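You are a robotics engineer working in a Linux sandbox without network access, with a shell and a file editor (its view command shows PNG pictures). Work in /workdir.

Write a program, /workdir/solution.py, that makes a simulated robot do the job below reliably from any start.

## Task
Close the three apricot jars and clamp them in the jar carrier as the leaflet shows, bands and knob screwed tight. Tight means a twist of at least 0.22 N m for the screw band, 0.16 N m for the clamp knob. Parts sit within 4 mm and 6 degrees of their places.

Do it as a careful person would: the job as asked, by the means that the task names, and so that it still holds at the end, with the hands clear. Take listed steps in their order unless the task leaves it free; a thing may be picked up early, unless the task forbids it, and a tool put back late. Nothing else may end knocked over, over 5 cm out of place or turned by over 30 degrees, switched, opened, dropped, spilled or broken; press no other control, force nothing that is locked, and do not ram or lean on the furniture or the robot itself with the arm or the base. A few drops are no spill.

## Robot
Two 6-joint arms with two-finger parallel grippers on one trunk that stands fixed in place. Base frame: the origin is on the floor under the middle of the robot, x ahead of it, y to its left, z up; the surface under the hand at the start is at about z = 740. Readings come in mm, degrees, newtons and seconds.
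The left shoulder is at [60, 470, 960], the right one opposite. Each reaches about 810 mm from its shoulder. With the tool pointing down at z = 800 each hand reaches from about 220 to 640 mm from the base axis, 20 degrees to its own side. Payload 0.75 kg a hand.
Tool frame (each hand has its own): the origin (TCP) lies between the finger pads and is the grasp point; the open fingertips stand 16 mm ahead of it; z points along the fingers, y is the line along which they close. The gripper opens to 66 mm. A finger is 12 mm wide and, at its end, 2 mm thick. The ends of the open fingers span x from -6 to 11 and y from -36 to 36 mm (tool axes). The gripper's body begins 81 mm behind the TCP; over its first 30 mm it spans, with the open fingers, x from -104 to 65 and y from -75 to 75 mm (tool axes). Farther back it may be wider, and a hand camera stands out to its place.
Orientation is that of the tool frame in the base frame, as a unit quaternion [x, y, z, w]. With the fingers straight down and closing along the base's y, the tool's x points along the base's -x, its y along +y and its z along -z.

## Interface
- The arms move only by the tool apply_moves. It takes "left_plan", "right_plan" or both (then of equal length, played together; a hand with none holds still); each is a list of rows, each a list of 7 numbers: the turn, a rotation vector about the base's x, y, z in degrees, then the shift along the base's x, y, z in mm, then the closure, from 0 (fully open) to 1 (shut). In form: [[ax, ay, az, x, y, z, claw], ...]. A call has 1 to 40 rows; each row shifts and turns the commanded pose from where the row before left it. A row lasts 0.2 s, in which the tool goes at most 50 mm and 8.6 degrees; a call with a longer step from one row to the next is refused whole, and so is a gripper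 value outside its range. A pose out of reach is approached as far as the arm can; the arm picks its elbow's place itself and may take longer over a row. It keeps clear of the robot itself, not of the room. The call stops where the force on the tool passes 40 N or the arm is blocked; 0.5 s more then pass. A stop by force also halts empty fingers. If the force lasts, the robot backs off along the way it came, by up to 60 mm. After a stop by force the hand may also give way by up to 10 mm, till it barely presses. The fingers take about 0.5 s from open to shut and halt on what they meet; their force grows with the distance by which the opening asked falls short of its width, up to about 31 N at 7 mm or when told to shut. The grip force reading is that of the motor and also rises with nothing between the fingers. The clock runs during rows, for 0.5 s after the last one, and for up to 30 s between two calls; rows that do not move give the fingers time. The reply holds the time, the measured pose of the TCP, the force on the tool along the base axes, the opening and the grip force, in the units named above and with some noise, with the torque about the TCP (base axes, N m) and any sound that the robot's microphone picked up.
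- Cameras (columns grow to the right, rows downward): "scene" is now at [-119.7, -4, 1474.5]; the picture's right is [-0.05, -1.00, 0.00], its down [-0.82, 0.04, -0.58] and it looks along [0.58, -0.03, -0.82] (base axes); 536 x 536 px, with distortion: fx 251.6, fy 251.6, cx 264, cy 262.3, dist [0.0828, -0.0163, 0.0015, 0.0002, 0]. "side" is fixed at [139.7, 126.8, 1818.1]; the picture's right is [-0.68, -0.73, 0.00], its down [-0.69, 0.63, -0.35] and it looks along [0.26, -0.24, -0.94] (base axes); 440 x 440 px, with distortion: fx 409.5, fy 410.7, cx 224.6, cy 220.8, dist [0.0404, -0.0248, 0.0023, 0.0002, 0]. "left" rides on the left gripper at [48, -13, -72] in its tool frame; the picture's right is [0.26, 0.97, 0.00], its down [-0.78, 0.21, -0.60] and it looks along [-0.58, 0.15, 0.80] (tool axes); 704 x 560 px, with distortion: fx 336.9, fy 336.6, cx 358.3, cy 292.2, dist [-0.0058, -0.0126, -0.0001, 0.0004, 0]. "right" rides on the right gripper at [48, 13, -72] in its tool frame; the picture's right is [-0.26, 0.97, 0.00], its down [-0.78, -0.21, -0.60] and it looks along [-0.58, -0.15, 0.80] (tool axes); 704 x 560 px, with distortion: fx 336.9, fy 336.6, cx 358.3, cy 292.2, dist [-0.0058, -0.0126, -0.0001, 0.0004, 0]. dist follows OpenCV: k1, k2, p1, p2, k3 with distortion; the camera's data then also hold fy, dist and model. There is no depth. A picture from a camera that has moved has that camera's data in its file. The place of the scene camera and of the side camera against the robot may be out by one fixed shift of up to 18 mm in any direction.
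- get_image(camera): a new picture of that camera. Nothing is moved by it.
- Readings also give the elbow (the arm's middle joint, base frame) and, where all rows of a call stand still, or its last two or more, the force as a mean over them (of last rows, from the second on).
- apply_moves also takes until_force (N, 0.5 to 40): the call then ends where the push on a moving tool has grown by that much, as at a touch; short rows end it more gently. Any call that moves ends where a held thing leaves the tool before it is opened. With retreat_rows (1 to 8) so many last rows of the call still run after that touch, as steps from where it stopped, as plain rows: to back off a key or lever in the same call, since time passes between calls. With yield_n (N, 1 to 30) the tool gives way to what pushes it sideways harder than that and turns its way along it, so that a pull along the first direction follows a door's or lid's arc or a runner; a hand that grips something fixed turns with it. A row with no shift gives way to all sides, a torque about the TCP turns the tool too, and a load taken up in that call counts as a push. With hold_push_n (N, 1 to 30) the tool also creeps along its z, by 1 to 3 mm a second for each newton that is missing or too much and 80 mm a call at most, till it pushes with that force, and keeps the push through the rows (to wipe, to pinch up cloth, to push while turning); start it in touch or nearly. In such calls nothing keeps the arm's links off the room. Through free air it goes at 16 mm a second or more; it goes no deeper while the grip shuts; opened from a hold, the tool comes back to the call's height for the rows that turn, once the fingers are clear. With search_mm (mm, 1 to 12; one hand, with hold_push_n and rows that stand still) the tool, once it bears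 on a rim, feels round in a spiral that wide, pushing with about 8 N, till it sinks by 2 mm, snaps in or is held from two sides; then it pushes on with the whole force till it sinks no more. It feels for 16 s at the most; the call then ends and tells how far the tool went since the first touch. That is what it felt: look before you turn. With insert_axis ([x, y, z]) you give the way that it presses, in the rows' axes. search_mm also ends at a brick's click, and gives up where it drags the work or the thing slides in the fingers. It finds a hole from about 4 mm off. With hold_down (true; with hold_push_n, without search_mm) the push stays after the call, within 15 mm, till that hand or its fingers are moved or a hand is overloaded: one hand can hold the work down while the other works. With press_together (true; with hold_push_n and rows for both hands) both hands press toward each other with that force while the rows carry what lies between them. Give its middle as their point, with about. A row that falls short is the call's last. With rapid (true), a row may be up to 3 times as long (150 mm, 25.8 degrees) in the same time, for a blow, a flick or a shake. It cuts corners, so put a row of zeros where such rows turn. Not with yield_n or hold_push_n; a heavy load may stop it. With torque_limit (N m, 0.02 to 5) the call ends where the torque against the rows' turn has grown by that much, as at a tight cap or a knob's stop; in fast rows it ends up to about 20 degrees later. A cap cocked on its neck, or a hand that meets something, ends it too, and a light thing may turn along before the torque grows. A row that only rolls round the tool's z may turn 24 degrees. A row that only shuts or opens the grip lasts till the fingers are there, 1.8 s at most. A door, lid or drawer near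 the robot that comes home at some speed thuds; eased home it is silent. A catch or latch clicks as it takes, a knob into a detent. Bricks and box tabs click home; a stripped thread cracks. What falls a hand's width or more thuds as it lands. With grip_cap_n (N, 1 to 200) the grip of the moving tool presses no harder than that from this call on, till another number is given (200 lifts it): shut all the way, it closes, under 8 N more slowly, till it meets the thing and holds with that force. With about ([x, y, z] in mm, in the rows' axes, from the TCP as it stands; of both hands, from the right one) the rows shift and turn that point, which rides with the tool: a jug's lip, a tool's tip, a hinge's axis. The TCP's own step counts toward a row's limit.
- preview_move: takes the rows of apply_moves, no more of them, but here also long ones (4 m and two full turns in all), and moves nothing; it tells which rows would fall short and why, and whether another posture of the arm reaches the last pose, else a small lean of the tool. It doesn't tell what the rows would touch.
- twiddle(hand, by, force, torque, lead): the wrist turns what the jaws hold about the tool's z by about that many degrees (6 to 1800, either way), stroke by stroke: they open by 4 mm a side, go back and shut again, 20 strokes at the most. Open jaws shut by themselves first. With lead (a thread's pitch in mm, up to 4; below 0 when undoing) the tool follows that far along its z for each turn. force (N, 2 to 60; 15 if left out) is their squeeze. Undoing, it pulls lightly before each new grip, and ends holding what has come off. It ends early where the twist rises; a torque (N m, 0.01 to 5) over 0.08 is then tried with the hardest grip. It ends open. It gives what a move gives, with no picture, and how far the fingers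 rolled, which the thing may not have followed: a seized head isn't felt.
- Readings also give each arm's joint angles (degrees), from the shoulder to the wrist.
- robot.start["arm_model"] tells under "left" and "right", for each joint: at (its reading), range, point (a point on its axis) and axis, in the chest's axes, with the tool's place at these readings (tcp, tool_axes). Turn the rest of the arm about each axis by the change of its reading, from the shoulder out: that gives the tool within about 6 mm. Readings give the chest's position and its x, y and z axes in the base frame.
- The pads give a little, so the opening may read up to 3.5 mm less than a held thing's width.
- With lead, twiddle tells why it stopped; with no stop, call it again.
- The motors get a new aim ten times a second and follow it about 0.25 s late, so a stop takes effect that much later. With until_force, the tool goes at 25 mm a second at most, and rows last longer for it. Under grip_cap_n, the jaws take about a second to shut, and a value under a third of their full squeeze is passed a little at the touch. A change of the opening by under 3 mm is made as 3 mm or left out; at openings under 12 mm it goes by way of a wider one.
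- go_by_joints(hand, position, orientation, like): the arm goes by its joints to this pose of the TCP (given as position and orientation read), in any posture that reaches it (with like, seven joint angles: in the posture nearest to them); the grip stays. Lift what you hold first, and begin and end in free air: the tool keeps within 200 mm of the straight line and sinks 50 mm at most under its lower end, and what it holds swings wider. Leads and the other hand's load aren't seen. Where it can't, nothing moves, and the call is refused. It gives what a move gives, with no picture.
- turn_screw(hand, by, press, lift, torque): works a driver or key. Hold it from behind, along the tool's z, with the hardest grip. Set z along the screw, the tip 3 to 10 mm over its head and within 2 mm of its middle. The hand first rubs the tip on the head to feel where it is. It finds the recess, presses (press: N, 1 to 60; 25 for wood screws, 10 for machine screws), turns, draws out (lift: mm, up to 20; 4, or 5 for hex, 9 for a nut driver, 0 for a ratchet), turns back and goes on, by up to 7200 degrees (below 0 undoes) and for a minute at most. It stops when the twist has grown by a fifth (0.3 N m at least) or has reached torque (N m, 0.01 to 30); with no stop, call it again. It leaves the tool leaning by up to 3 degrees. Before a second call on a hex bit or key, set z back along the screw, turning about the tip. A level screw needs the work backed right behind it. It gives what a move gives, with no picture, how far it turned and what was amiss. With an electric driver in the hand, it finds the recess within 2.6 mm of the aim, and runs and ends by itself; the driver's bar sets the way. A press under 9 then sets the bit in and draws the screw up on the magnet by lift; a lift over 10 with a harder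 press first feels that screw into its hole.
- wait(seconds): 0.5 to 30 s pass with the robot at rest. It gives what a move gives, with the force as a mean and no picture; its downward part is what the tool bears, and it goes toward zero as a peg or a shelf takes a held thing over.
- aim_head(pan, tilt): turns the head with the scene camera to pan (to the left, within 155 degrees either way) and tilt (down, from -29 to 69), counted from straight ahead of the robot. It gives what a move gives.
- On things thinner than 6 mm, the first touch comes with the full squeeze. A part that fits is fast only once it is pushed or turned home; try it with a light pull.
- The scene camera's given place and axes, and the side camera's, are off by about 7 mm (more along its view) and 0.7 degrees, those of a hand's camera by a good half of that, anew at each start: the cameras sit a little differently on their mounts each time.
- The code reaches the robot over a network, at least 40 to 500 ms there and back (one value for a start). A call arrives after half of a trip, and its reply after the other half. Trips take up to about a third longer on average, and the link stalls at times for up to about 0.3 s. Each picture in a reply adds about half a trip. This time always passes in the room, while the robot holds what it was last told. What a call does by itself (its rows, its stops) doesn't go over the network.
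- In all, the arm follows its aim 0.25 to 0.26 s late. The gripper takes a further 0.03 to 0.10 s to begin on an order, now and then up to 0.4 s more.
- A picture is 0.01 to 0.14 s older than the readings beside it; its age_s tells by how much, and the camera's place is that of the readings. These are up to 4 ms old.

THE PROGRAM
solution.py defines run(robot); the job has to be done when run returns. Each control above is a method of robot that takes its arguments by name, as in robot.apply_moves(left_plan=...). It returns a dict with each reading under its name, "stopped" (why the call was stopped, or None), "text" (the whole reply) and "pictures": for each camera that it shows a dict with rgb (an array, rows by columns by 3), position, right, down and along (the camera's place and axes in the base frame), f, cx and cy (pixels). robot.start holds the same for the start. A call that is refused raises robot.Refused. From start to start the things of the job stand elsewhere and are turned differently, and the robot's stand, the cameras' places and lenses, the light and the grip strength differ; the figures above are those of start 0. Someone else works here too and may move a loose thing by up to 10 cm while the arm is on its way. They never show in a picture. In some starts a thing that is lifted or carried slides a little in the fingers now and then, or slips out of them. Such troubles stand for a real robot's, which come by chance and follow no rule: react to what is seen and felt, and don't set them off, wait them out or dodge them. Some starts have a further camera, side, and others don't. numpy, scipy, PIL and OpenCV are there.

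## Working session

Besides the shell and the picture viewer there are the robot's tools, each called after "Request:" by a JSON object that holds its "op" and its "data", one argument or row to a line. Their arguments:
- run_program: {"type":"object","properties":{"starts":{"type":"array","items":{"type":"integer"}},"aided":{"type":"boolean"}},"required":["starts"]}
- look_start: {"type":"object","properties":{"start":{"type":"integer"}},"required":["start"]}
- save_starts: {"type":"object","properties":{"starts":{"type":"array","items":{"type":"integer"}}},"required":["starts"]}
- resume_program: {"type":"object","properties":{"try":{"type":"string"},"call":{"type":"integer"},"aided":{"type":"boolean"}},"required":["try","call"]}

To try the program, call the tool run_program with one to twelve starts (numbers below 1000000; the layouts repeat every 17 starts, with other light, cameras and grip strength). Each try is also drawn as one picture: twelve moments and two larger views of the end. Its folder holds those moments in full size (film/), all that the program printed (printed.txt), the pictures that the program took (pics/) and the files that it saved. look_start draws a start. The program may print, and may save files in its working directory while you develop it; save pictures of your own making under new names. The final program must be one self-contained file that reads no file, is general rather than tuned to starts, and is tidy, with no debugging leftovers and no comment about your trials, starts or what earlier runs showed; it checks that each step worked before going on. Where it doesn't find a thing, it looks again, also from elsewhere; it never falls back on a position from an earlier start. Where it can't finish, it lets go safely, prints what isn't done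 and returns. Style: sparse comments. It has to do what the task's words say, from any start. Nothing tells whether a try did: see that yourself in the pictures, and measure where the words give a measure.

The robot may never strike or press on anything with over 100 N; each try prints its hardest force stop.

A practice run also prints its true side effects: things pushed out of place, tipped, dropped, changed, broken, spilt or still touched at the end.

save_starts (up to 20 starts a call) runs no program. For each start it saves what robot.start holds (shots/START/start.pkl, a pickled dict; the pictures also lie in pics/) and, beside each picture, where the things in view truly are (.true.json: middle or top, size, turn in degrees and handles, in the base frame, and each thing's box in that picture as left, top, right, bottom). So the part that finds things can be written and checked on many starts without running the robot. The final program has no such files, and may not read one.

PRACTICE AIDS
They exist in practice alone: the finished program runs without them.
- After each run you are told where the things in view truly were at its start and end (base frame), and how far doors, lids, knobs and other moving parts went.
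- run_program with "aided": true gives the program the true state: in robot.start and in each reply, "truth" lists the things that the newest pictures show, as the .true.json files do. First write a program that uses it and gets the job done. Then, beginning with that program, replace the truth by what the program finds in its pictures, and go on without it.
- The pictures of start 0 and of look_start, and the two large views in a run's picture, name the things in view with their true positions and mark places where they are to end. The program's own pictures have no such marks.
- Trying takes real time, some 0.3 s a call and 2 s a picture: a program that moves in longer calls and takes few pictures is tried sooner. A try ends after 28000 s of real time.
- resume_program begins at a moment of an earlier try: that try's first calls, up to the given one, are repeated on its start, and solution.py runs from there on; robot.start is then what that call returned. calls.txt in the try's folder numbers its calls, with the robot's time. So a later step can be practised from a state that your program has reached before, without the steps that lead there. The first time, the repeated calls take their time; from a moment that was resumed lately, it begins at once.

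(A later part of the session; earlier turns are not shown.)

View /workdir/tmp/sc0.png

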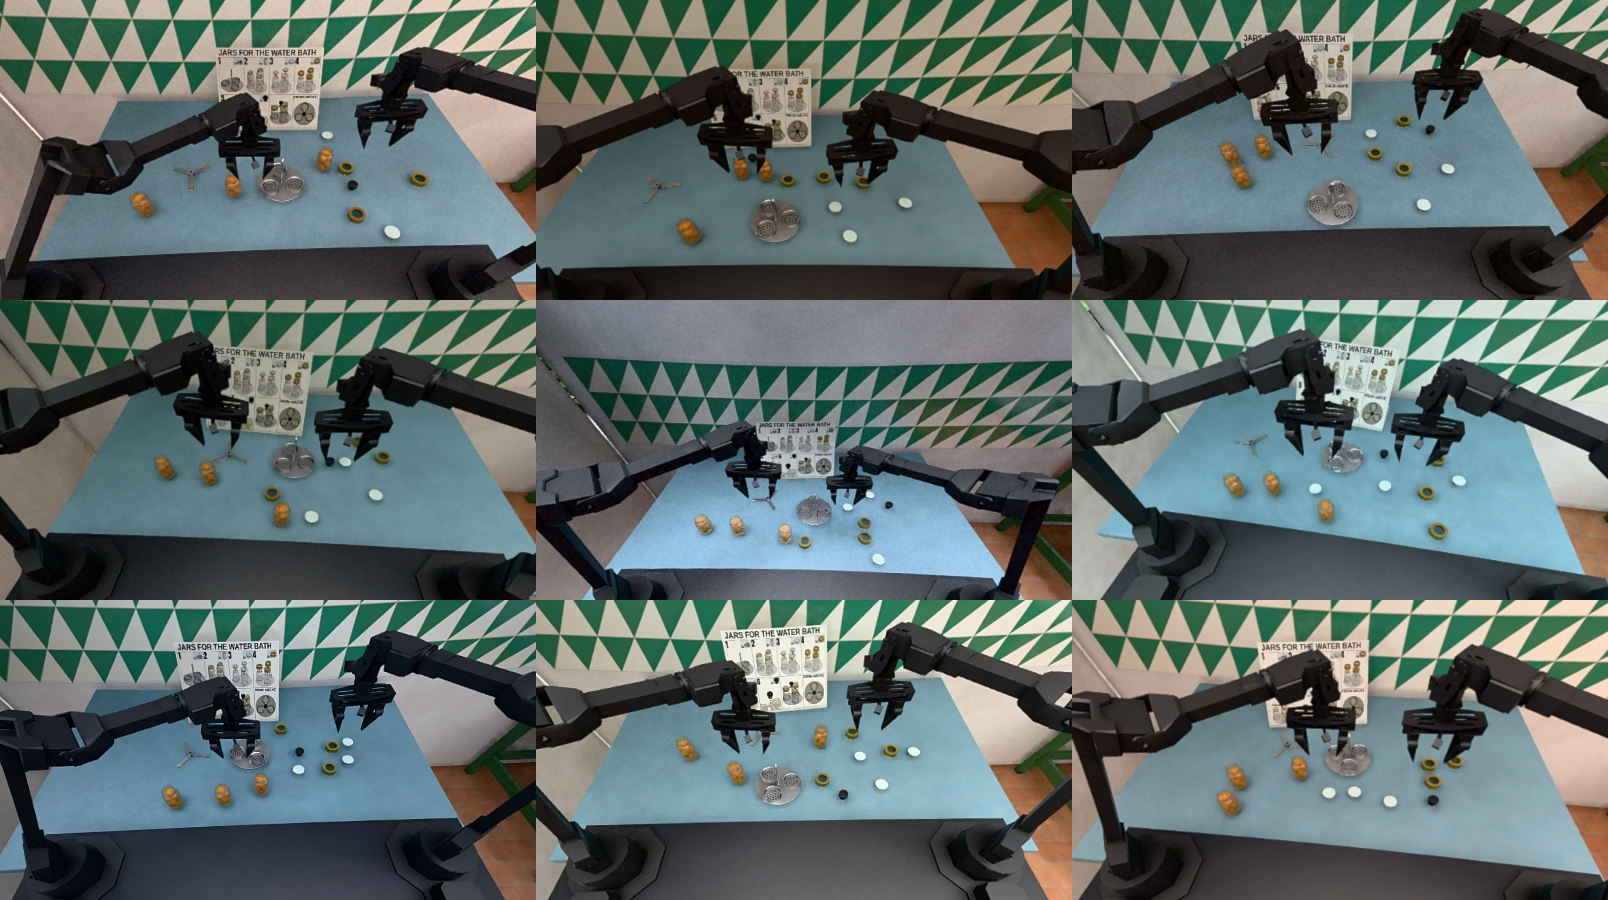

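View /workdir/tmp/sc1.png

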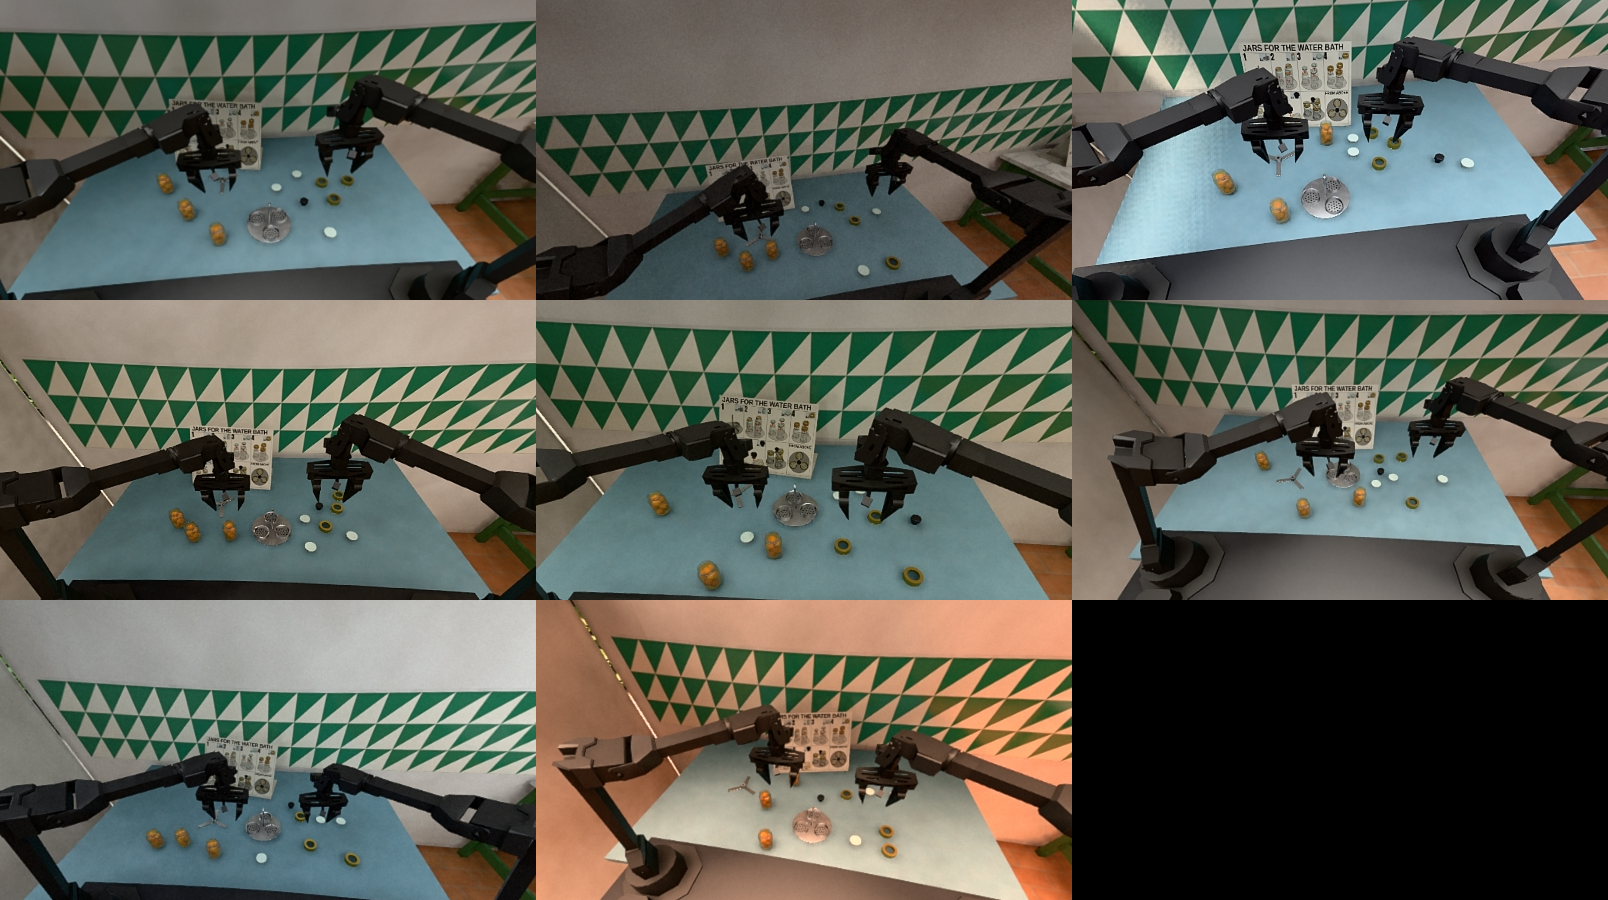

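```bash
cd /workdir; cat > dev/base.py <<'E'
import numpy as np, cv2, pickle, time
from scipy.spatial.transform import Rotation as Rot
np.set_printoptions(precision=2, suppress=True, linewidth=200)
DOWN = Rot.from_quat([0, 1, 0, 0])
def ori(yaw=0, pitch=0, roll=0):
    return Rot.from_euler('z', yaw, degrees=True) * Rot.from_euler('y', -pitch, degrees=True) * Rot.from_euler('x', roll, degrees=True) * DOWN
class B:
    def __init__(s, robot):
        s.r = robot; s.last = robot.start; s.claw = {'left': 0, 'right': 0}; s.log = []
    def pose(s, h):
        return np.array(s.last[h + '_position']), Rot.from_quat(s.last[h + '_orientation'])
    def call(s, name, **k):
        r = getattr(s.r, name)(**k)
        if 'left_position' in r: s.last = r
        s.log.append((name, k, r))
        return r
    def go(s, h, p, R=None, step=40, astep=8, pad=0, **k):
        p0, R0 = s.pose(h)
        d = np.array(p, float) - p0
        rv = np.zeros(3) if R is None else (R * R0.inv()).as_rotvec(degrees=True)
        n = max(1, int(np.ceil(max(np.linalg.norm(d) / step, np.linalg.norm(rv) / astep))))
        rows = [[*map(float, rv / n), *map(float, d / n), s.claw[h]]] * n + [[0] * 6 + [s.claw[h]]] * pad
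        r = s.call('apply_moves', **{h + '_plan': rows}, **k)
        p1, R1 = s.pose(h)
        print(h, 'go', np.array(p), 'err', p1 - p, (R1 * (R or R0).inv()).as_rotvec(degrees=True), 'F', r[h + '_contact_force'], r[h + '_moment'], 'q', r[h + '_joint angles'], r['stopped'], r['time_s'], list(r.get('pictures', {})))
        return r
    def rows(s, h, rows, **k):
        r = s.call('apply_moves', **{h + '_plan': [[float(x) for x in row] for row in rows]}, **k)
        p1, R1 = s.pose(h)
        print(h, 'rows', len(rows), rows[0], k, '->', p1, (R1 * DOWN.inv()).as_rotvec(degrees=True), 'F', r[h + '_contact_force'], r[h + '_moment'], 'w', r[h + '_gripper_width'], r[h + '_grasp_force'], r['stopped'], r['time_s'])
        return r
    def pic(s, c):
        return s.call('get_image', camera=c)
    def save(s):
        pickle.dump(s.log, open('log.pkl', 'wb'))
E
cat dev/base.py > solution.py; cat >> solution.py <<'E'
def run(robot):
    b = B(robot)
    print([m for m in dir(robot) if not m.startswith('_')])
    print(robot.start.get('truth'))
    r = b.go('left', [380, 300, 1000], ori(0))
    print(r['text']); print(r.keys())
    b.go('right', [500, -100, 1000], ori(0, 20))
    r = b.pic('right'); print(r['text']); print(r.keys())
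    b.go('right', [640, -60, 1010], ori(10, 35))
    b.pic('right')
    b.go('right', [700, -40, 950], ori(10, 35))
    b.pic('right')
    b.go('right', [700, -120, 950], ori(10, 35))
    b.pic('right')
    b.go('right', [700, 40, 950], ori(10, 35))
    b.pic('right')
    b.go('right', [440, -92, 930], ori(0, 0))
    b.pic('right')
    b.go('right', [400, -92, 900], ori(0, 0))
    b.pic('right')
    b.go('right', [340, -92, 820], ori(0, 30))
    b.pic('right')
    b.go('right', [340, -92, 920], ori(0, 0))
    b.go('right', [331, -330, 900], ori(0, 0))
    b.go('right', [331, -330, 800], ori(0, 0))
    b.pic('right')
    b.go('right', [265, -424, 800], ori(0, 0))
    b.pic('right')
    b.go('right', [440, -346, 810], ori(0, 0))
    b.pic('right')
    b.go('left', [370, 371, 880], ori(0))
    b.pic('left')
    b.go('left', [510, 243, 880], ori(0))
    b.go('left', [510, 243, 800], ori(0))
    b.pic('left')
    b.pic('scene'); b.pic('side')
    b.save()
E
```

```text
(no output)
```

Request:
{"op": "run_program", "data": {
  "starts": [0],
  "aided": true
}}

```text
start 0: the program ran to its end; ended at 37 s after 32 calls; force stops 0; side effects: none; picture: runs/002_start0/film.png
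truly, at the start (base frame, mm): jar carrier middle [488.0, -92.0, 806.0], turned -84.0 degrees; apricot jar middle [564.0, -260.0, 785.0], turned -97.0 degrees; sealing lid middle [640.0, -57.0, 746.0], turned -25.0 degrees; apricot jar middle [448.0, 80.0, 785.0], turned -76.0 degrees; sealing lid middle [265.0, -424.0, 746.0], turned -162.0 degrees; apricot jar middle [380.0, 371.0, 785.0], turned 120.0 degrees; sealing lid middle [738.0, -309.0, 746.0], turned 24.0 degrees; clamp star middle [528.0, 243.0, 748.0], turned 94.0 degrees; screw band middle [475.0, -589.0, 750.0], turned -55.0 degrees; screw band middle [331.0, -330.0, 750.0], turned 1.0 degrees; screw band middle [543.0, -344.0, 750.0], turned -71.0 degrees; clamp knob middle [454.0, -346.0, 754.0], turned -42.0 degrees
truly, at the end (base frame, mm): jar carrier middle [488.0, -92.0, 806.0], turned -84.0 degrees; apricot jar middle [564.0, -260.0, 785.0], turned -97.0 degrees; sealing lid middle [640.0, -57.0, 746.0], turned -25.0 degrees; apricot jar middle [448.0, 80.0, 785.0], turned -76.0 degrees; sealing lid middle [265.0, -424.0, 746.0], turned -162.0 degrees; apricot jar middle [380.0, 371.0, 785.0], turned 120.0 degrees; sealing lid middle [738.0, -309.0, 746.0], turned 24.0 degrees; clamp star middle [528.0, 243.0, 748.0], turned 94.0 degrees; screw band middle [475.0, -589.0, 750.0], turned -55.0 degrees; screw band middle [331.0, -330.0, 750.0], turned 1.0 degrees; screw band middle [543.0, -344.0, 750.0], turned -71.0 degrees; clamp knob middle [454.0, -346.0, 754.0], turned -42.0 degrees
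n
dict_keys(['stopped', 'text', 'taken', 'truth', 'pictures'])
right go [ 640  -60 1010] err [-74.4 -21.2 -10.5] [-0.87  8.44 -4.97] F [-9.2, -8.9, -1.9] [0.19, -0.08, 0.06] q [42.4, 54.5, 0.0, 17.5, -15.5, 86.3, 35.3] None 6.8 []
right go [700 -40 950] err [-132.4  -39.5   52.2] [-0.38  7.78 -4.84] F [-4.2, -3.8, 0.7] [0.1, -0.02, 0.02] q [42.3, 56.2, 0.0, 13.7, -15.5, 87.6, 34.8] None 8.5 []
right go [ 700 -120  950] err [-120.7   35.3   50.3] [-0.19  6.49 -4.7 ] F [-0.2, -0.5, 2.1] [-0.14, 0.11, -0.1] q [41.4, 57.6, 0.0, 11.8, -15.8, 86.8, 33.8] None 10.1 []
right go [700  40 950] err [-120.7 -124.9   49.4] [-0.23  6.59 -4.59] F [-1.5, -0.1, 2.3] [-0.17, 0.11, -0.13] q [41.4, 57.7, 0.0, 11.8, -15.8, 86.7, 33.7] None 11.7 []
right go [440 -92 930] err [  0.4  -0.1 -13.8] [-1.26  0.23  0.  ] F [14.2, 14.6, -0.5] [0.08, -0.22, 0.02] q [45.1, 40.9, 0.0, 55.2, -0.7, 84.9, 45.1] None 14.3 []
right go [400 -92 900] err [-2.  -0.6  2.7] [-0.11  0.46 -0.11] F [12.3, 13.2, -1.2] [-0.16, 0.03, 0.02] q [48.0, 34.0, 0.0, 70.1, 0.3, 76.3, 48.0] None 16.2 []
right go [340 -92 820] err [ 1.3 -1.3 12.2] [ 0.86 -0.38  0.35] F [1.6, 5.0, 0.5] [-0.11, 0.05, -0.18] q [64.2, 26.7, 0.0, 104.2, -42.0, 42.0, 94.1] None 18.4 []
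right go [340 -92 920] err [ 0.3 -1.6 -0.6] [-0.11 -1.03  0.23] F [-7.6, -8.7, -1.1] [0.0, -0.13, 0.04] q [53.7, 25.0, 0.0, 82.0, -0.8, 72.5, 53.7] None 20.8 []
right go [ 331 -330  900] err [-0.7  2.4  0.4] [0.34 1.15 0.  ] F [9.5, 4.8, -0.7] [-0.18, 0.17, 0.05] q [27.3, -0.8, 0.0, 123.2, 1.0, 58.5, 26.7] None 23.0 []
right go [ 331 -330  800] err [1.7 2.2 5.5] [ 0.8  -0.92 -0.34] F [1.9, 0.6, 3.4] [0.0, 0.11, -0.1] q [27.4, 11.7, 0.0, 130.4, 0.4, 36.8, 27.3] None 24.5 []
right go [ 265 -424  800] err [-2.2 -1.6 -3.6] [0.   0.46 0.11] F [7.6, 1.0, -4.2] [0.03, 0.17, -0.09] q [12.2, 1.1, 0.0, 150.1, 0.3, 29.4, 11.8] None 26.6 []
right go [ 440 -346  810] err [-8.1 -2.8 -0.6] [-0.23  0.11  0.  ] F [-7.8, -3.0, 1.9] [0.11, -0.12, -0.04] q [18.1, 23.0, 0.0, 109.8, -0.2, 47.4, 18.2] None 29.0 []
left go [370 371 880] err [-2.3  1.3  6.6] [-0.92 -0.92 -0.11] F [1.4, -0.6, 3.6] [0.05, 0.17, 0.0] q [17.3, 2.4, 0.0, 122.3, 0.7, 54.2, 16.7] None 31.4 []
left go [510 243 880] err [-3.5  1.5 -6.9] [0.34 0.57 0.  ] F [-12.3, 6.3, -1.1] [-0.16, -0.17, 0.01] q [26.8, 34.7, 0.0, 74.7, 0.0, 71.4, 26.7] None 34.0 []
left go [510 243 800] err [ 4.4 -2.6  3.8] [ 0.23 -0.23  0.11] F [1.0, -0.7, 3.9] [0.02, 0.23, 0.04] q [26.9, 41.6, 0.0, 76.4, -0.4, 61.8, 27.2] None 35.3 []
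```

```bash
cd /workdir; ls -R runs/002_start0; head -c 5000 runs/002_start0/printed.txt; cat runs/002_start0/calls.txt | cut -c1-200
```

```text
runs/002_start0:
calls.txt
film
film.png
log.pkl
pics
printed.txt
solution.py

runs/002_start0/film:
00_0s.png
01_5s.png
02_5s.png
03_10s.png
04_16s.png
05_23s.png
06_23s.png
07_29s.png
08_35s.png
09_36s.png
10_36s.png
11_37s.png

runs/002_start0/pics:
000_left.json
000_left.png
000_right.json
000_right.png
000_scene.json
000_scene.png
000_side.json
000_side.png
003_right.json
003_right.png
006_right.json
006_right.png
008_right.json
008_right.png
010_right.json
010_right.png
013_right.json
013_right.png
015_right.json
015_right.png
018_right.json
018_right.png
020_right.json
020_right.png
025_right.json
025_right.png
027_right.json
027_right.png
030_right.json
030_right.png
032_left.json
032_left.png
036_left.json
036_left.png
037_scene.json
037_scene.png
038_side.json
038_side.png
['Refused', 'start']
[{'name': 'jar carrier', 'centre': [488.0, -92.0, 806.0], 'size': [176.0, 176.0, 132.0], 'yaw': -84.0, 'tilt': 0, 'foot_top_z': [740.0, 872.0]}, {'name': 'apricot jar', 'centre': [564.0, -260.0, 785.0], 'size': [56.0, 56.0, 90.0], 'yaw': -97.0, 'tilt': 0, 'foot_top_z': [740.0, 830.0]}, {'name': 'sealing lid', 'centre': [640.0, -57.0, 746.0], 'size': [45.0, 45.0, 13.0], 'yaw': -25.0, 'tilt': 0, 'foot_top_z': [740.0, 753.0]}, {'name': 'apricot jar', 'centre': [448.0, 80.0, 785.0], 'size': [56.0, 56.0, 90.0], 'yaw': -76.0, 'tilt': 0, 'foot_top_z': [740.0, 830.0]}, {'name': 'sealing lid', 'centre': [265.0, -424.0, 746.0], 'size': [45.0, 45.0, 13.0], 'yaw': -162.0, 'tilt': 0, 'foot_top_z': [740.0, 753.0]}, {'name': 'apricot jar', 'centre': [380.0, 371.0, 785.0], 'size': [56.0, 56.0, 90.0], 'yaw': 120.0, 'tilt': 0, 'foot_top_z': [740.0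, 830.0]}, {'name': 'sealing lid', 'centre': [738.0, -309.0, 746.0], 'size': [45.0, 45.0, 13.0], 'yaw': 24.0, 'tilt': 0, 'foot_top_z': [740.0, 753.0]}, {'name': 'clamp star', 'centre': [528.0, 243.0, 748.0], 'size': [148.0, 128.0, 16.0], 'yaw': 94.0, 'tilt': 0, 'foot_top_z': [740.0, 756.0]}, {'name': 'screw band', 'centre': [475.0, -589.0, 750.0], 'size': [54.0, 54.0, 20.0], 'yaw': -55.0, 'tilt': 0, 'foot_top_z': [740.0, 760.0]}, {'name': 'screw band', 'centre': [331.0, -330.0, 750.0], 'size': [54.0, 54.0, 20.0], 'yaw': 1.0, 'tilt': 0, 'foot_top_z': [740.0, 760.0]}, {'name': 'screw band', 'centre': [543.0, -344.0, 750.0], 'size': [54.0, 54.0, 20.0], 'yaw': -71.0, 'tilt': 0, 'foot_top_z': [740.0, 760.0]}, {'name': 'clamp knob', 'centre': [454.0, -346.0, 754.0], 'size': [36.0, 36.0, 28.0], 'yaw': -42.0, 'tilt': 0, 'foot_top_z': [740.0, 768.0]}]
left go [ 380  300 1000] err [ 3.4 -2.   2.9] [-0.46  0.23  0.23] F [9.9, -5.5, 1.0] [-0.03, -0.18, -0.03] q [27.7, 2.3, 0.0, 98.1, 0.6, 79.7, 27.8] None 2.4 []
time_s: 2.4
left_position: [383.4, 298.0, 1002.9]
left_orientation: [-0.002, 1.0, -0.004, -0.002]
left_contact_force: [9.9, -5.5, 1.0]
left_moment: [-0.03, -0.18, -0.03]
left_gripper_width: 66.1
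left_grasp_force: 0.0
left_joint angles: [27.7, 2.3, 0.0, 98.1, 0.6, 79.7, 27.8]
left_elbow: [122.9, 437.1, 1257.1]
right_position: [398.1, -326.4, 1006.1]
right_orientation: [-0.001, 1.0, -0.002, -0.007]
right_contact_force: [2.7, 1.0, 2.0]
right_moment: [-0.08, 0.12, 0.01]
right_gripper_width: 66.1
right_grasp_force: 0.1
right_joint angles: [23.0, 2.9, 0.0, 96.9, 0.1, 81.1, 22.8]
right_elbow: [129.2, -440.9, 1257.1]
left joints allow a turn about the tool's z of: [200.0, -140.0]
chest position: [0.1, 0.0, 960.1]
chest axes: [[1.0, 0.0, 0.0], [0.0, 1.0, 0.0], [0.0, 0.0, 1.0]]
head pan, tilt: [-2.6, 54.8]
dict_keys(['stopped', 'text', 'time_s', 'left_position', 'left_orientation', 'left_contact_force', 'left_moment', 'left_gripper_width', 'left_grasp_force', 'left_joint angles', 'left_elbow', 'right_position', 'right_orientation', 'right_contact_force', 'right_moment', 'right_gripper_width', 'right_grasp_force', 'right_joint angles', 'right_elbow', "left joints allow a turn about the tool's z of", 'chest position', 'chest axes', 'head pan, tilt', 'truth', 'pictures'])
right go [ 500 -100 1000] err [-3.1 -2.7 -6.2] [-0.62  0.42  0.24] F [-11.7, -11.6, -4.4] [-0.06, 0.13, 0.02] q [44.9, 35.5, 0.0, 52.1, -14.2, 78.9, 45.6] None 4.7 []
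taken
dict_keys(['stopped', 'text', 'taken', 'truth', 'pictures'])
right go [ 640  -60 1010] err [-74.4 -21.2 -10.5] [-0.87  8.44 -4.97] F [-9.2, -8.9, -1.9] [0.19, -0.08, 0.06] q [42.4, 54.5, 0.0, 17.5, -15.5, 86.3, 35.3] None 6.8 []
right go [700 -40 950] err [-132.4  -39.5   52.2] [-0.38  7.78 -4.84] F [-4.2, -3.8, 0.7] [0.1, -0.02, 0.02] q [42.3, 56.2, 0.0, 13.7, -15.5, 87.6, 34.8] None 8.5 []
right go [ 700 -120  950] err [-120.7   35.3   50.3] [-0.19  6.49 -4.7 ] F [-0.2, -0.5, 2.1] [-0.14, 0.11, -0.1] q [41.4, 57.6, 0.0, 11.8, -15.8, 86.8, 33.8] None 10.1 []
right go [700  40 950] err [-120.7 -124.9   49.4] [-0.23  6.59 -4.59] F [-1.5, -0.1, 2.3] [-0.17, 0.11, -0.13] q [41.4, 57.7, 0.0, 11.8, -15.8, 86.7, 33.7] None 11.7 []
right go [440 -92 930] err [  0.4  -0.1 -13.8] [-1.26  0.23  0.  ] F [14.2, 14.6, -0.5] [0.08, -0.22, 0.02] q [45.1, 40.9, 0.0, 55.2, -0.7, 84.9, 45.1] None 14.3 []
right go [400 -92 900] err [-2.  -0.6  2.7] [-0.11  0.46 -0.11] F [12.3, 13.2, -1.2] [-0.16, 0.03, 0.02] q [48.0, 34.0, 0.0, 70.1, 0.3, 76.3, 48.0] None 16.2 []
right go [340 -92 820] err [ 1.3 -1.3 12.2] [ 0.86 -0.38  0.35] F [1.6, 5.0, 0.5] [-0.11, 0.05, -0.18] q [64.2, 26.7, 0.0, 104.2, -42.0, 42.0, 94.1] None 18.4 []
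right go [340 -92 920] err [ 0.3 -1.6 -0.6] [-0.11 -1.03  0.23] F [-7.6, -8.7, -1.1] [0.0, -0.13, 0.04] q [53.7, 25.0, 0.0, 82.0, -0.8, 72.5, 53.7] None 20.8 []
right go [ 331 -330  900] err [-0.7  2.4  0.4] [0.34 1.15 0.  ] F [9.5, 4.8, -0.7] [-0.18, 0.17, 0.05] q [27.3, -0.8, 0.0, 123.2, 1.0, 58.5, 26.7] None 23.0 []
right go [ 331 -330  800] err [1.7 2.2 5.5] [ 0.8  -0.92 -0.34] F [1.9, 0.6, 3.4] [0.0, 0.11, -0.1] q [27.4, 11.7, 0.0, 130.41 2.4 s apply_moves
2 4.7 s apply_moves
3 5.2 s get_image
4 6.8 s apply_moves
5 7.3 s get_image
6 8.5 s apply_moves
7 8.8 s get_image
8 10.1 s apply_moves
9 10.4 s get_image
10 11.7 s apply_moves
11 12.1 s get_image
12 14.3 s apply_moves
13 14.7 s get_image
14 16.2 s apply_moves
15 16.6 s get_image
16 18.4 s apply_moves
17 18.9 s get_image
18 20.8 s apply_moves
19 23.0 s apply_moves
20 24.5 s apply_moves
21 24.9 s get_image
22 26.6 s apply_moves
23 27.0 s get_image
24 29.0 s apply_moves
25 29.5 s get_image
26 31.4 s apply_moves
27 31.8 s get_image
28 34.0 s apply_moves
29 35.3 s apply_moves
30 35.7 s get_image
31 36.2 s get_image
32 37.0 s get_image
```

View /workdir/runs/002_start0/film.png

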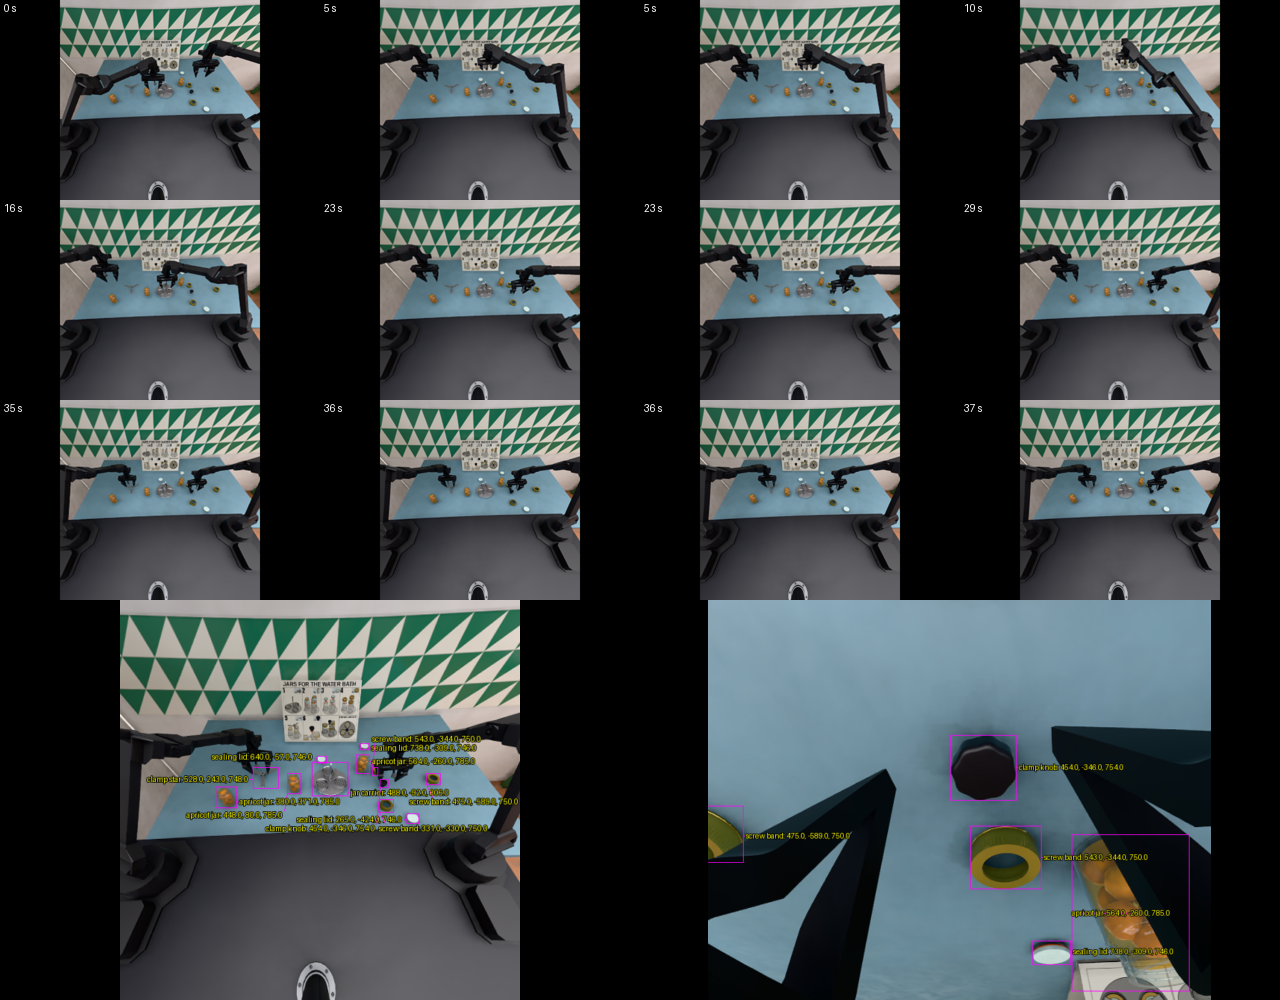

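```bash
cd /workdir; cat > dev/mont.py <<'E'
import sys,cv2,numpy as np,glob,os
# mont.py out cols scale [-r] files...
out,cols,sc=sys.argv[1],int(sys.argv[2]),float(sys.argv[3]); fs=sys.argv[4:]
rot='-r' in fs; fs=[f for f in fs if f!='-r']
ims=[]
for f in fs:
    im=cv2.imread(f)
    if rot: im=im[::-1,::-1].copy()
    im=cv2.resize(im,None,fx=sc,fy=sc,interpolation=cv2.INTER_CUBIC if sc>1 else cv2.INTER_AREA)
    cv2.putText(im,os.path.basename(f)[:-4],(4,16),0,0.5,(0,255,255),1); ims.append(im)
H=max(i.shape[0] for i in ims);W=max(i.shape[1] for i in ims)
rows=(len(ims)+cols-1)//cols
o=np.zeros((rows*H,cols*W,3),np.uint8)
for k,i in enumerate(ims): o[k//cols*H:k//cols*H+i.shape[0],k%cols*W:k%cols*W+i.shape[1]]=i
cv2.imwrite(out,o)
E
P=runs/002_start0/pics; python3 dev/mont.py tmp/a.png 2 1.1 -r $P/003_right.png $P/006_right.png $P/013_right.png $P/015_right.png;  python3 dev/mont.py tmp/b.png 3 0.9 -r $P/018_right.png $P/020_right.png $P/025_right.png $P/027_right.png $P/032_left.png $P/036_left.png
```

```text
(no output)
```

View /workdir/tmp/a.png

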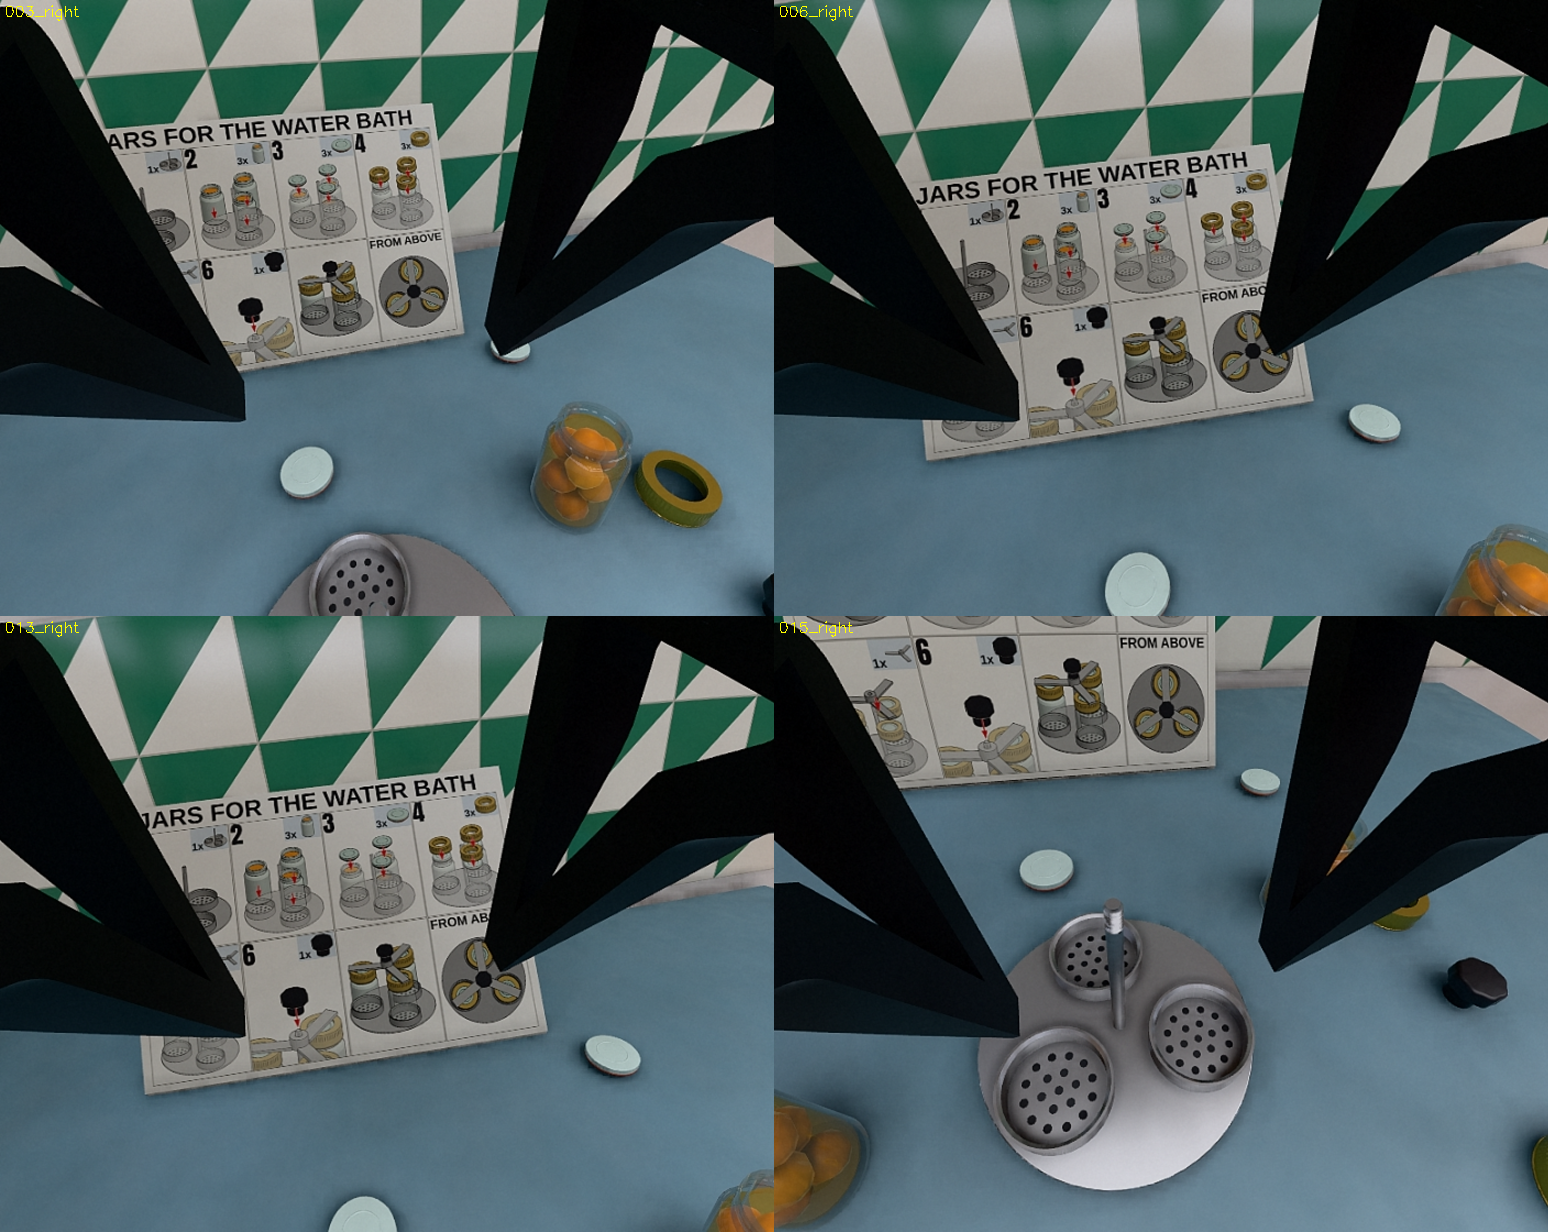

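View /workdir/tmp/b.png

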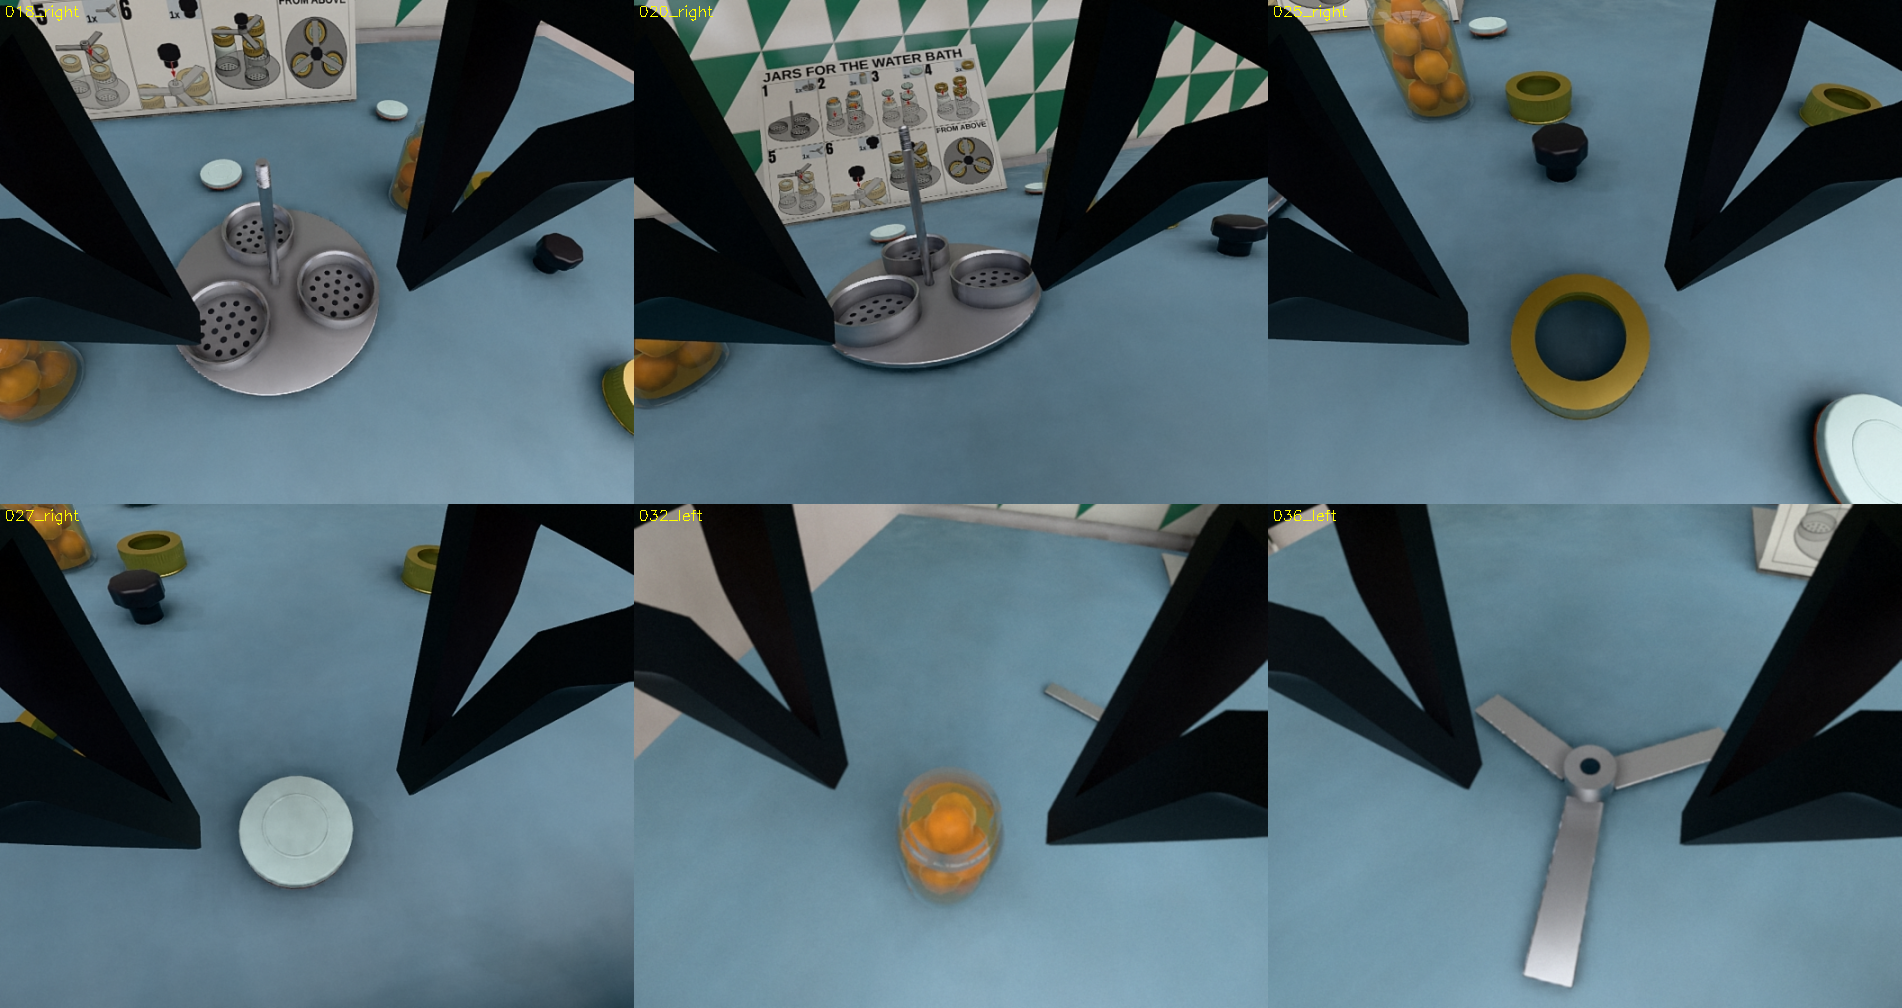

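```bash
cd /workdir; python3 -c "
import cv2,numpy as np
P='runs/002_start0/pics/'
a=cv2.imread(P+'013_right.png')[::-1,::-1][130:440,120:510]
b=cv2.imread(P+'015_right.png')[::-1,::-1][0:170,50:440]
o=cv2.resize(np.vstack([a,b]),None,fx=3.5,fy=3.5,interpolation=cv2.INTER_CUBIC)
cv2.imwrite('tmp/a.png',np.clip(o*1.4,0,255))
a=cv2.imread(P+'020_right.png')[::-1,::-1][110:420,200:704]
b=cv2.imread(P+'025_right.png')[::-1,::-1][0:220,100:604]
o=cv2.resize(np.vstack([a,b]),None,fx=3,fy=3,interpolation=cv2.INTER_CUBIC)
cv2.imwrite('tmp/b.png',np.clip(o*1.4,0,255))
"; python3 -c "
import pickle
s=pickle.load(open('/workdir/shots/0/start.pkl','rb'))
for i in range(17):
    s=pickle.load(open(f'/workdir/shots/{i}/start.pkl','rb'))
    print(i,[(c,p['rgb'].shape[:2],p['f'],p['cx'],p['cy'],list(p.get('dist',[]))[:2]) for c,p in s['pictures'].items()], s['chest position'])
"
```

```text
0 [('scene', (536, 536), 251.6, 264.0, 262.3, [np.float64(0.0828), np.float64(-0.0163)]), ('right', (560, 704), 336.9, 358.3, 292.2, [np.float64(-0.0058), np.float64(-0.0126)]), ('left', (560, 704), 336.9, 358.3, 292.2, [np.float64(-0.0058), np.float64(-0.0126)]), ('side', (440, 440), 409.5, 224.6, 220.8, [np.float64(0.0404), np.float64(-0.0248)])] [0.1, 0.0, 960.1]
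1 [('scene', (536, 536), 248.8, 264.0, 262.3, [np.float64(0.0828), np.float64(-0.0163)]), ('right', (560, 704), 336.9, 358.3, 292.2, [np.float64(-0.0058), np.float64(-0.0126)]), ('left', (560, 704), 336.9, 358.3, 292.2, [np.float64(-0.0058), np.float64(-0.0126)]), ('side', (440, 440), 371.1, 224.6, 220.8, [np.float64(0.0404), np.float64(-0.0248)])] [-0.1, 0.0, 960.0]
2 [('scene', (536, 536), 240.6, 264.0, 262.3, [np.float64(0.0828), np.float64(-0.0163)]), ('right', (560, 704), 336.9, 358.3, 292.2, [np.float64(-0.0058), np.float64(-0.0126)]), ('left', (560, 704), 336.9, 358.3, 292.2, [np.float64(-0.0058), np.float64(-0.0126)]), ('side', (440, 440), 384.5, 224.6, 220.8, [np.float64(0.0404), np.float64(-0.0248)])] [-0.0, -0.1, 960.0]
3 [('scene', (536, 536), 244.7, 264.0, 262.3, [np.float64(0.0828), np.float64(-0.0163)]), ('right', (560, 704), 336.9, 358.3, 292.2, [np.float64(-0.0058), np.float64(-0.0126)]), ('left', (560, 704), 336.9, 358.3, 292.2, [np.float64(-0.0058), np.float64(-0.0126)]), ('side', (440, 440), 566.6, 224.6, 220.8, [np.float64(0.0404), np.float64(-0.0248)])] [-0.0, -0.0, 960.1]
4 [('scene', (536, 536), 195.7, 264.0, 262.3, [np.float64(0.0828), np.float64(-0.0163)]), ('right', (560, 704), 336.9, 358.3, 292.2, [np.float64(-0.0058), np.float64(-0.0126)]), ('left', (560, 704), 336.9, 358.3, 292.2, [np.float64(-0.0058), np.float64(-0.0126)]), ('side', (440, 440), 397.3, 224.6, 220.8, [np.float64(0.0404), np.float64(-0.0248)])] [-0.0, -0.1, 960.1]
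5 [('scene', (536, 536), 235.8, 264.0, 262.3, [np.float64(0.0828), np.float64(-0.0163)]), ('right', (560, 704), 336.9, 358.3, 292.2, [np.float64(-0.0058), np.float64(-0.0126)]), ('left', (560, 704), 336.9, 358.3, 292.2, [np.float64(-0.0058), np.float64(-0.0126)]), ('side', (440, 440), 355.2, 224.6, 220.8, [np.float64(0.0404), np.float64(-0.0248)])] [0.0, -0.0, 959.8]
6 [('scene', (536, 536), 226.7, 264.0, 262.3, [np.float64(0.0828), np.float64(-0.0163)]), ('right', (560, 704), 336.9, 358.3, 292.2, [np.float64(-0.0058), np.float64(-0.0126)]), ('left', (560, 704), 336.9, 358.3, 292.2, [np.float64(-0.0058), np.float64(-0.0126)]), ('side', (440, 440), 381.1, 224.6, 220.8, [np.float64(0.0404), np.float64(-0.0248)])] [-0.2, 0.1, 960.0]
7 [('scene', (536, 536), 230.1, 264.0, 262.3, [np.float64(0.0828), np.float64(-0.0163)]), ('right', (560, 704), 336.9, 358.3, 292.2, [np.float64(-0.0058), np.float64(-0.0126)]), ('left', (560, 704), 336.9, 358.3, 292.2, [np.float64(-0.0058), np.float64(-0.0126)]), ('side', (440, 440), 311.4, 224.6, 220.8, [np.float64(0.0404), np.float64(-0.0248)])] [0.1, -0.1, 960.2]
8 [('scene', (536, 536), 255.4, 264.0, 262.3, [np.float64(0.0828), np.float64(-0.0163)]), ('right', (560, 704), 336.9, 358.3, 292.2, [np.float64(-0.0058), np.float64(-0.0126)]), ('left', (560, 704), 336.9, 358.3, 292.2, [np.float64(-0.0058), np.float64(-0.0126)]), ('side', (440, 440), 451.6, 224.6, 220.8, [np.float64(0.0404), np.float64(-0.0248)])] [0.2, 0.0, 960.1]
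9 [('scene', (536, 536), 220.1, 264.0, 262.3, [np.float64(0.0828), np.float64(-0.0163)]), ('right', (560, 704), 336.9, 358.3, 292.2, [np.float64(-0.0058), np.float64(-0.0126)]), ('left', (560, 704), 336.9, 358.3, 292.2, [np.float64(-0.0058), np.float64(-0.0126)]), ('side', (440, 440), 365.3, 224.6, 220.8, [np.float64(0.0404), np.float64(-0.0248)])] [0.1, -0.1, 960.0]
10 [('scene', (536, 536), 193.9, 264.0, 262.3, [np.float64(0.0828), np.float64(-0.0163)]), ('right', (560, 704), 336.9, 358.3, 292.2, [np.float64(-0.0058), np.float64(-0.0126)]), ('left', (560, 704), 336.9, 358.3, 292.2, [np.float64(-0.0058), np.float64(-0.0126)]), ('side', (440, 440), 386.1, 224.6, 220.8, [np.float64(0.0404), np.float64(-0.0248)])] [-0.0, -0.0, 959.8]
11 [('scene', (536, 536), 240.9, 264.0, 262.3, [np.float64(0.0828), np.float64(-0.0163)]), ('right', (560, 704), 336.9, 358.3, 292.2, [np.float64(-0.0058), np.float64(-0.0126)]), ('left', (560, 704), 336.9, 358.3, 292.2, [np.float64(-0.0058), np.float64(-0.0126)]), ('side', (440, 440), 402.3, 224.6, 220.8, [np.float64(0.0404), np.float64(-0.0248)])] [-0.1, -0.1, 960.0]
12 [('scene', (536, 536), 207.3, 264.0, 262.3, [np.float64(0.0828), np.float64(-0.0163)]), ('right', (560, 704), 336.9, 358.3, 292.2, [np.float64(-0.0058), np.float64(-0.0126)]), ('left', (560, 704), 336.9, 358.3, 292.2, [np.float64(-0.0058), np.float64(-0.0126)]), ('side', (440, 440), 357.1, 224.6, 220.8, [np.float64(0.0404), np.float64(-0.0248)])] [0.0, -0.1, 960.1]
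13 [('scene', (536, 536), 259.7, 264.0, 262.3, [np.float64(0.0828), np.float64(-0.0163)]), ('right', (560, 704), 336.9, 358.3, 292.2, [np.float64(-0.0058), np.float64(-0.0126)]), ('left', (560, 704), 336.9, 358.3, 292.2, [np.float64(-0.0058), np.float64(-0.0126)]), ('side', (440, 440), 395.7, 224.6, 220.8, [np.float64(0.0404), np.float64(-0.0248)])] [0.0, 0.0, 960.0]
14 [('scene', (536, 536), 191.6, 264.0, 262.3, [np.float64(0.0828), np.float64(-0.0163)]), ('right', (560, 704), 336.9, 358.3, 292.2, [np.float64(-0.0058), np.float64(-0.0126)]), ('left', (560, 704), 336.9, 358.3, 292.2, [np.float64(-0.0058), np.float64(-0.0126)]), ('side', (440, 440), 334.3, 224.6, 220.8, [np.float64(0.0404), np.float64(-0.0248)])] [-0.2, 0.2, 960.1]
15 [('scene', (536, 536), 194.6, 264.0, 262.3, [np.float64(0.0828), np.float64(-0.0163)]), ('right', (560, 704), 336.9, 358.3, 292.2, [np.float64(-0.0058), np.float64(-0.0126)]), ('left', (560, 704), 336.9, 358.3, 292.2, [np.float64(-0.0058), np.float64(-0.0126)]), ('side', (440, 440), 426.5, 224.6, 220.8, [np.float64(0.0404), np.float64(-0.0248)])] [-0.0, -0.1, 960.0]
16 [('scene', (536, 536), 199.8, 264.0, 262.3, [np.float64(0.0828), np.float64(-0.0163)]), ('right', (560, 704), 336.9, 358.3, 292.2, [np.float64(-0.0058), np.float64(-0.0126)]), ('left', (560, 704), 336.9, 358.3, 292.2, [np.float64(-0.0058), np.float64(-0.0126)]), ('side', (440, 440), 411.6, 224.6, 220.8, [np.float64(0.0404), np.float64(-0.0248)])] [-0.2, -0.1, 960.0][ WARN:0@0.132] global loadsave.cpp:1063 imwrite_ Unsupported depth image for selected encoder is fallbacked to CV_8U.
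```

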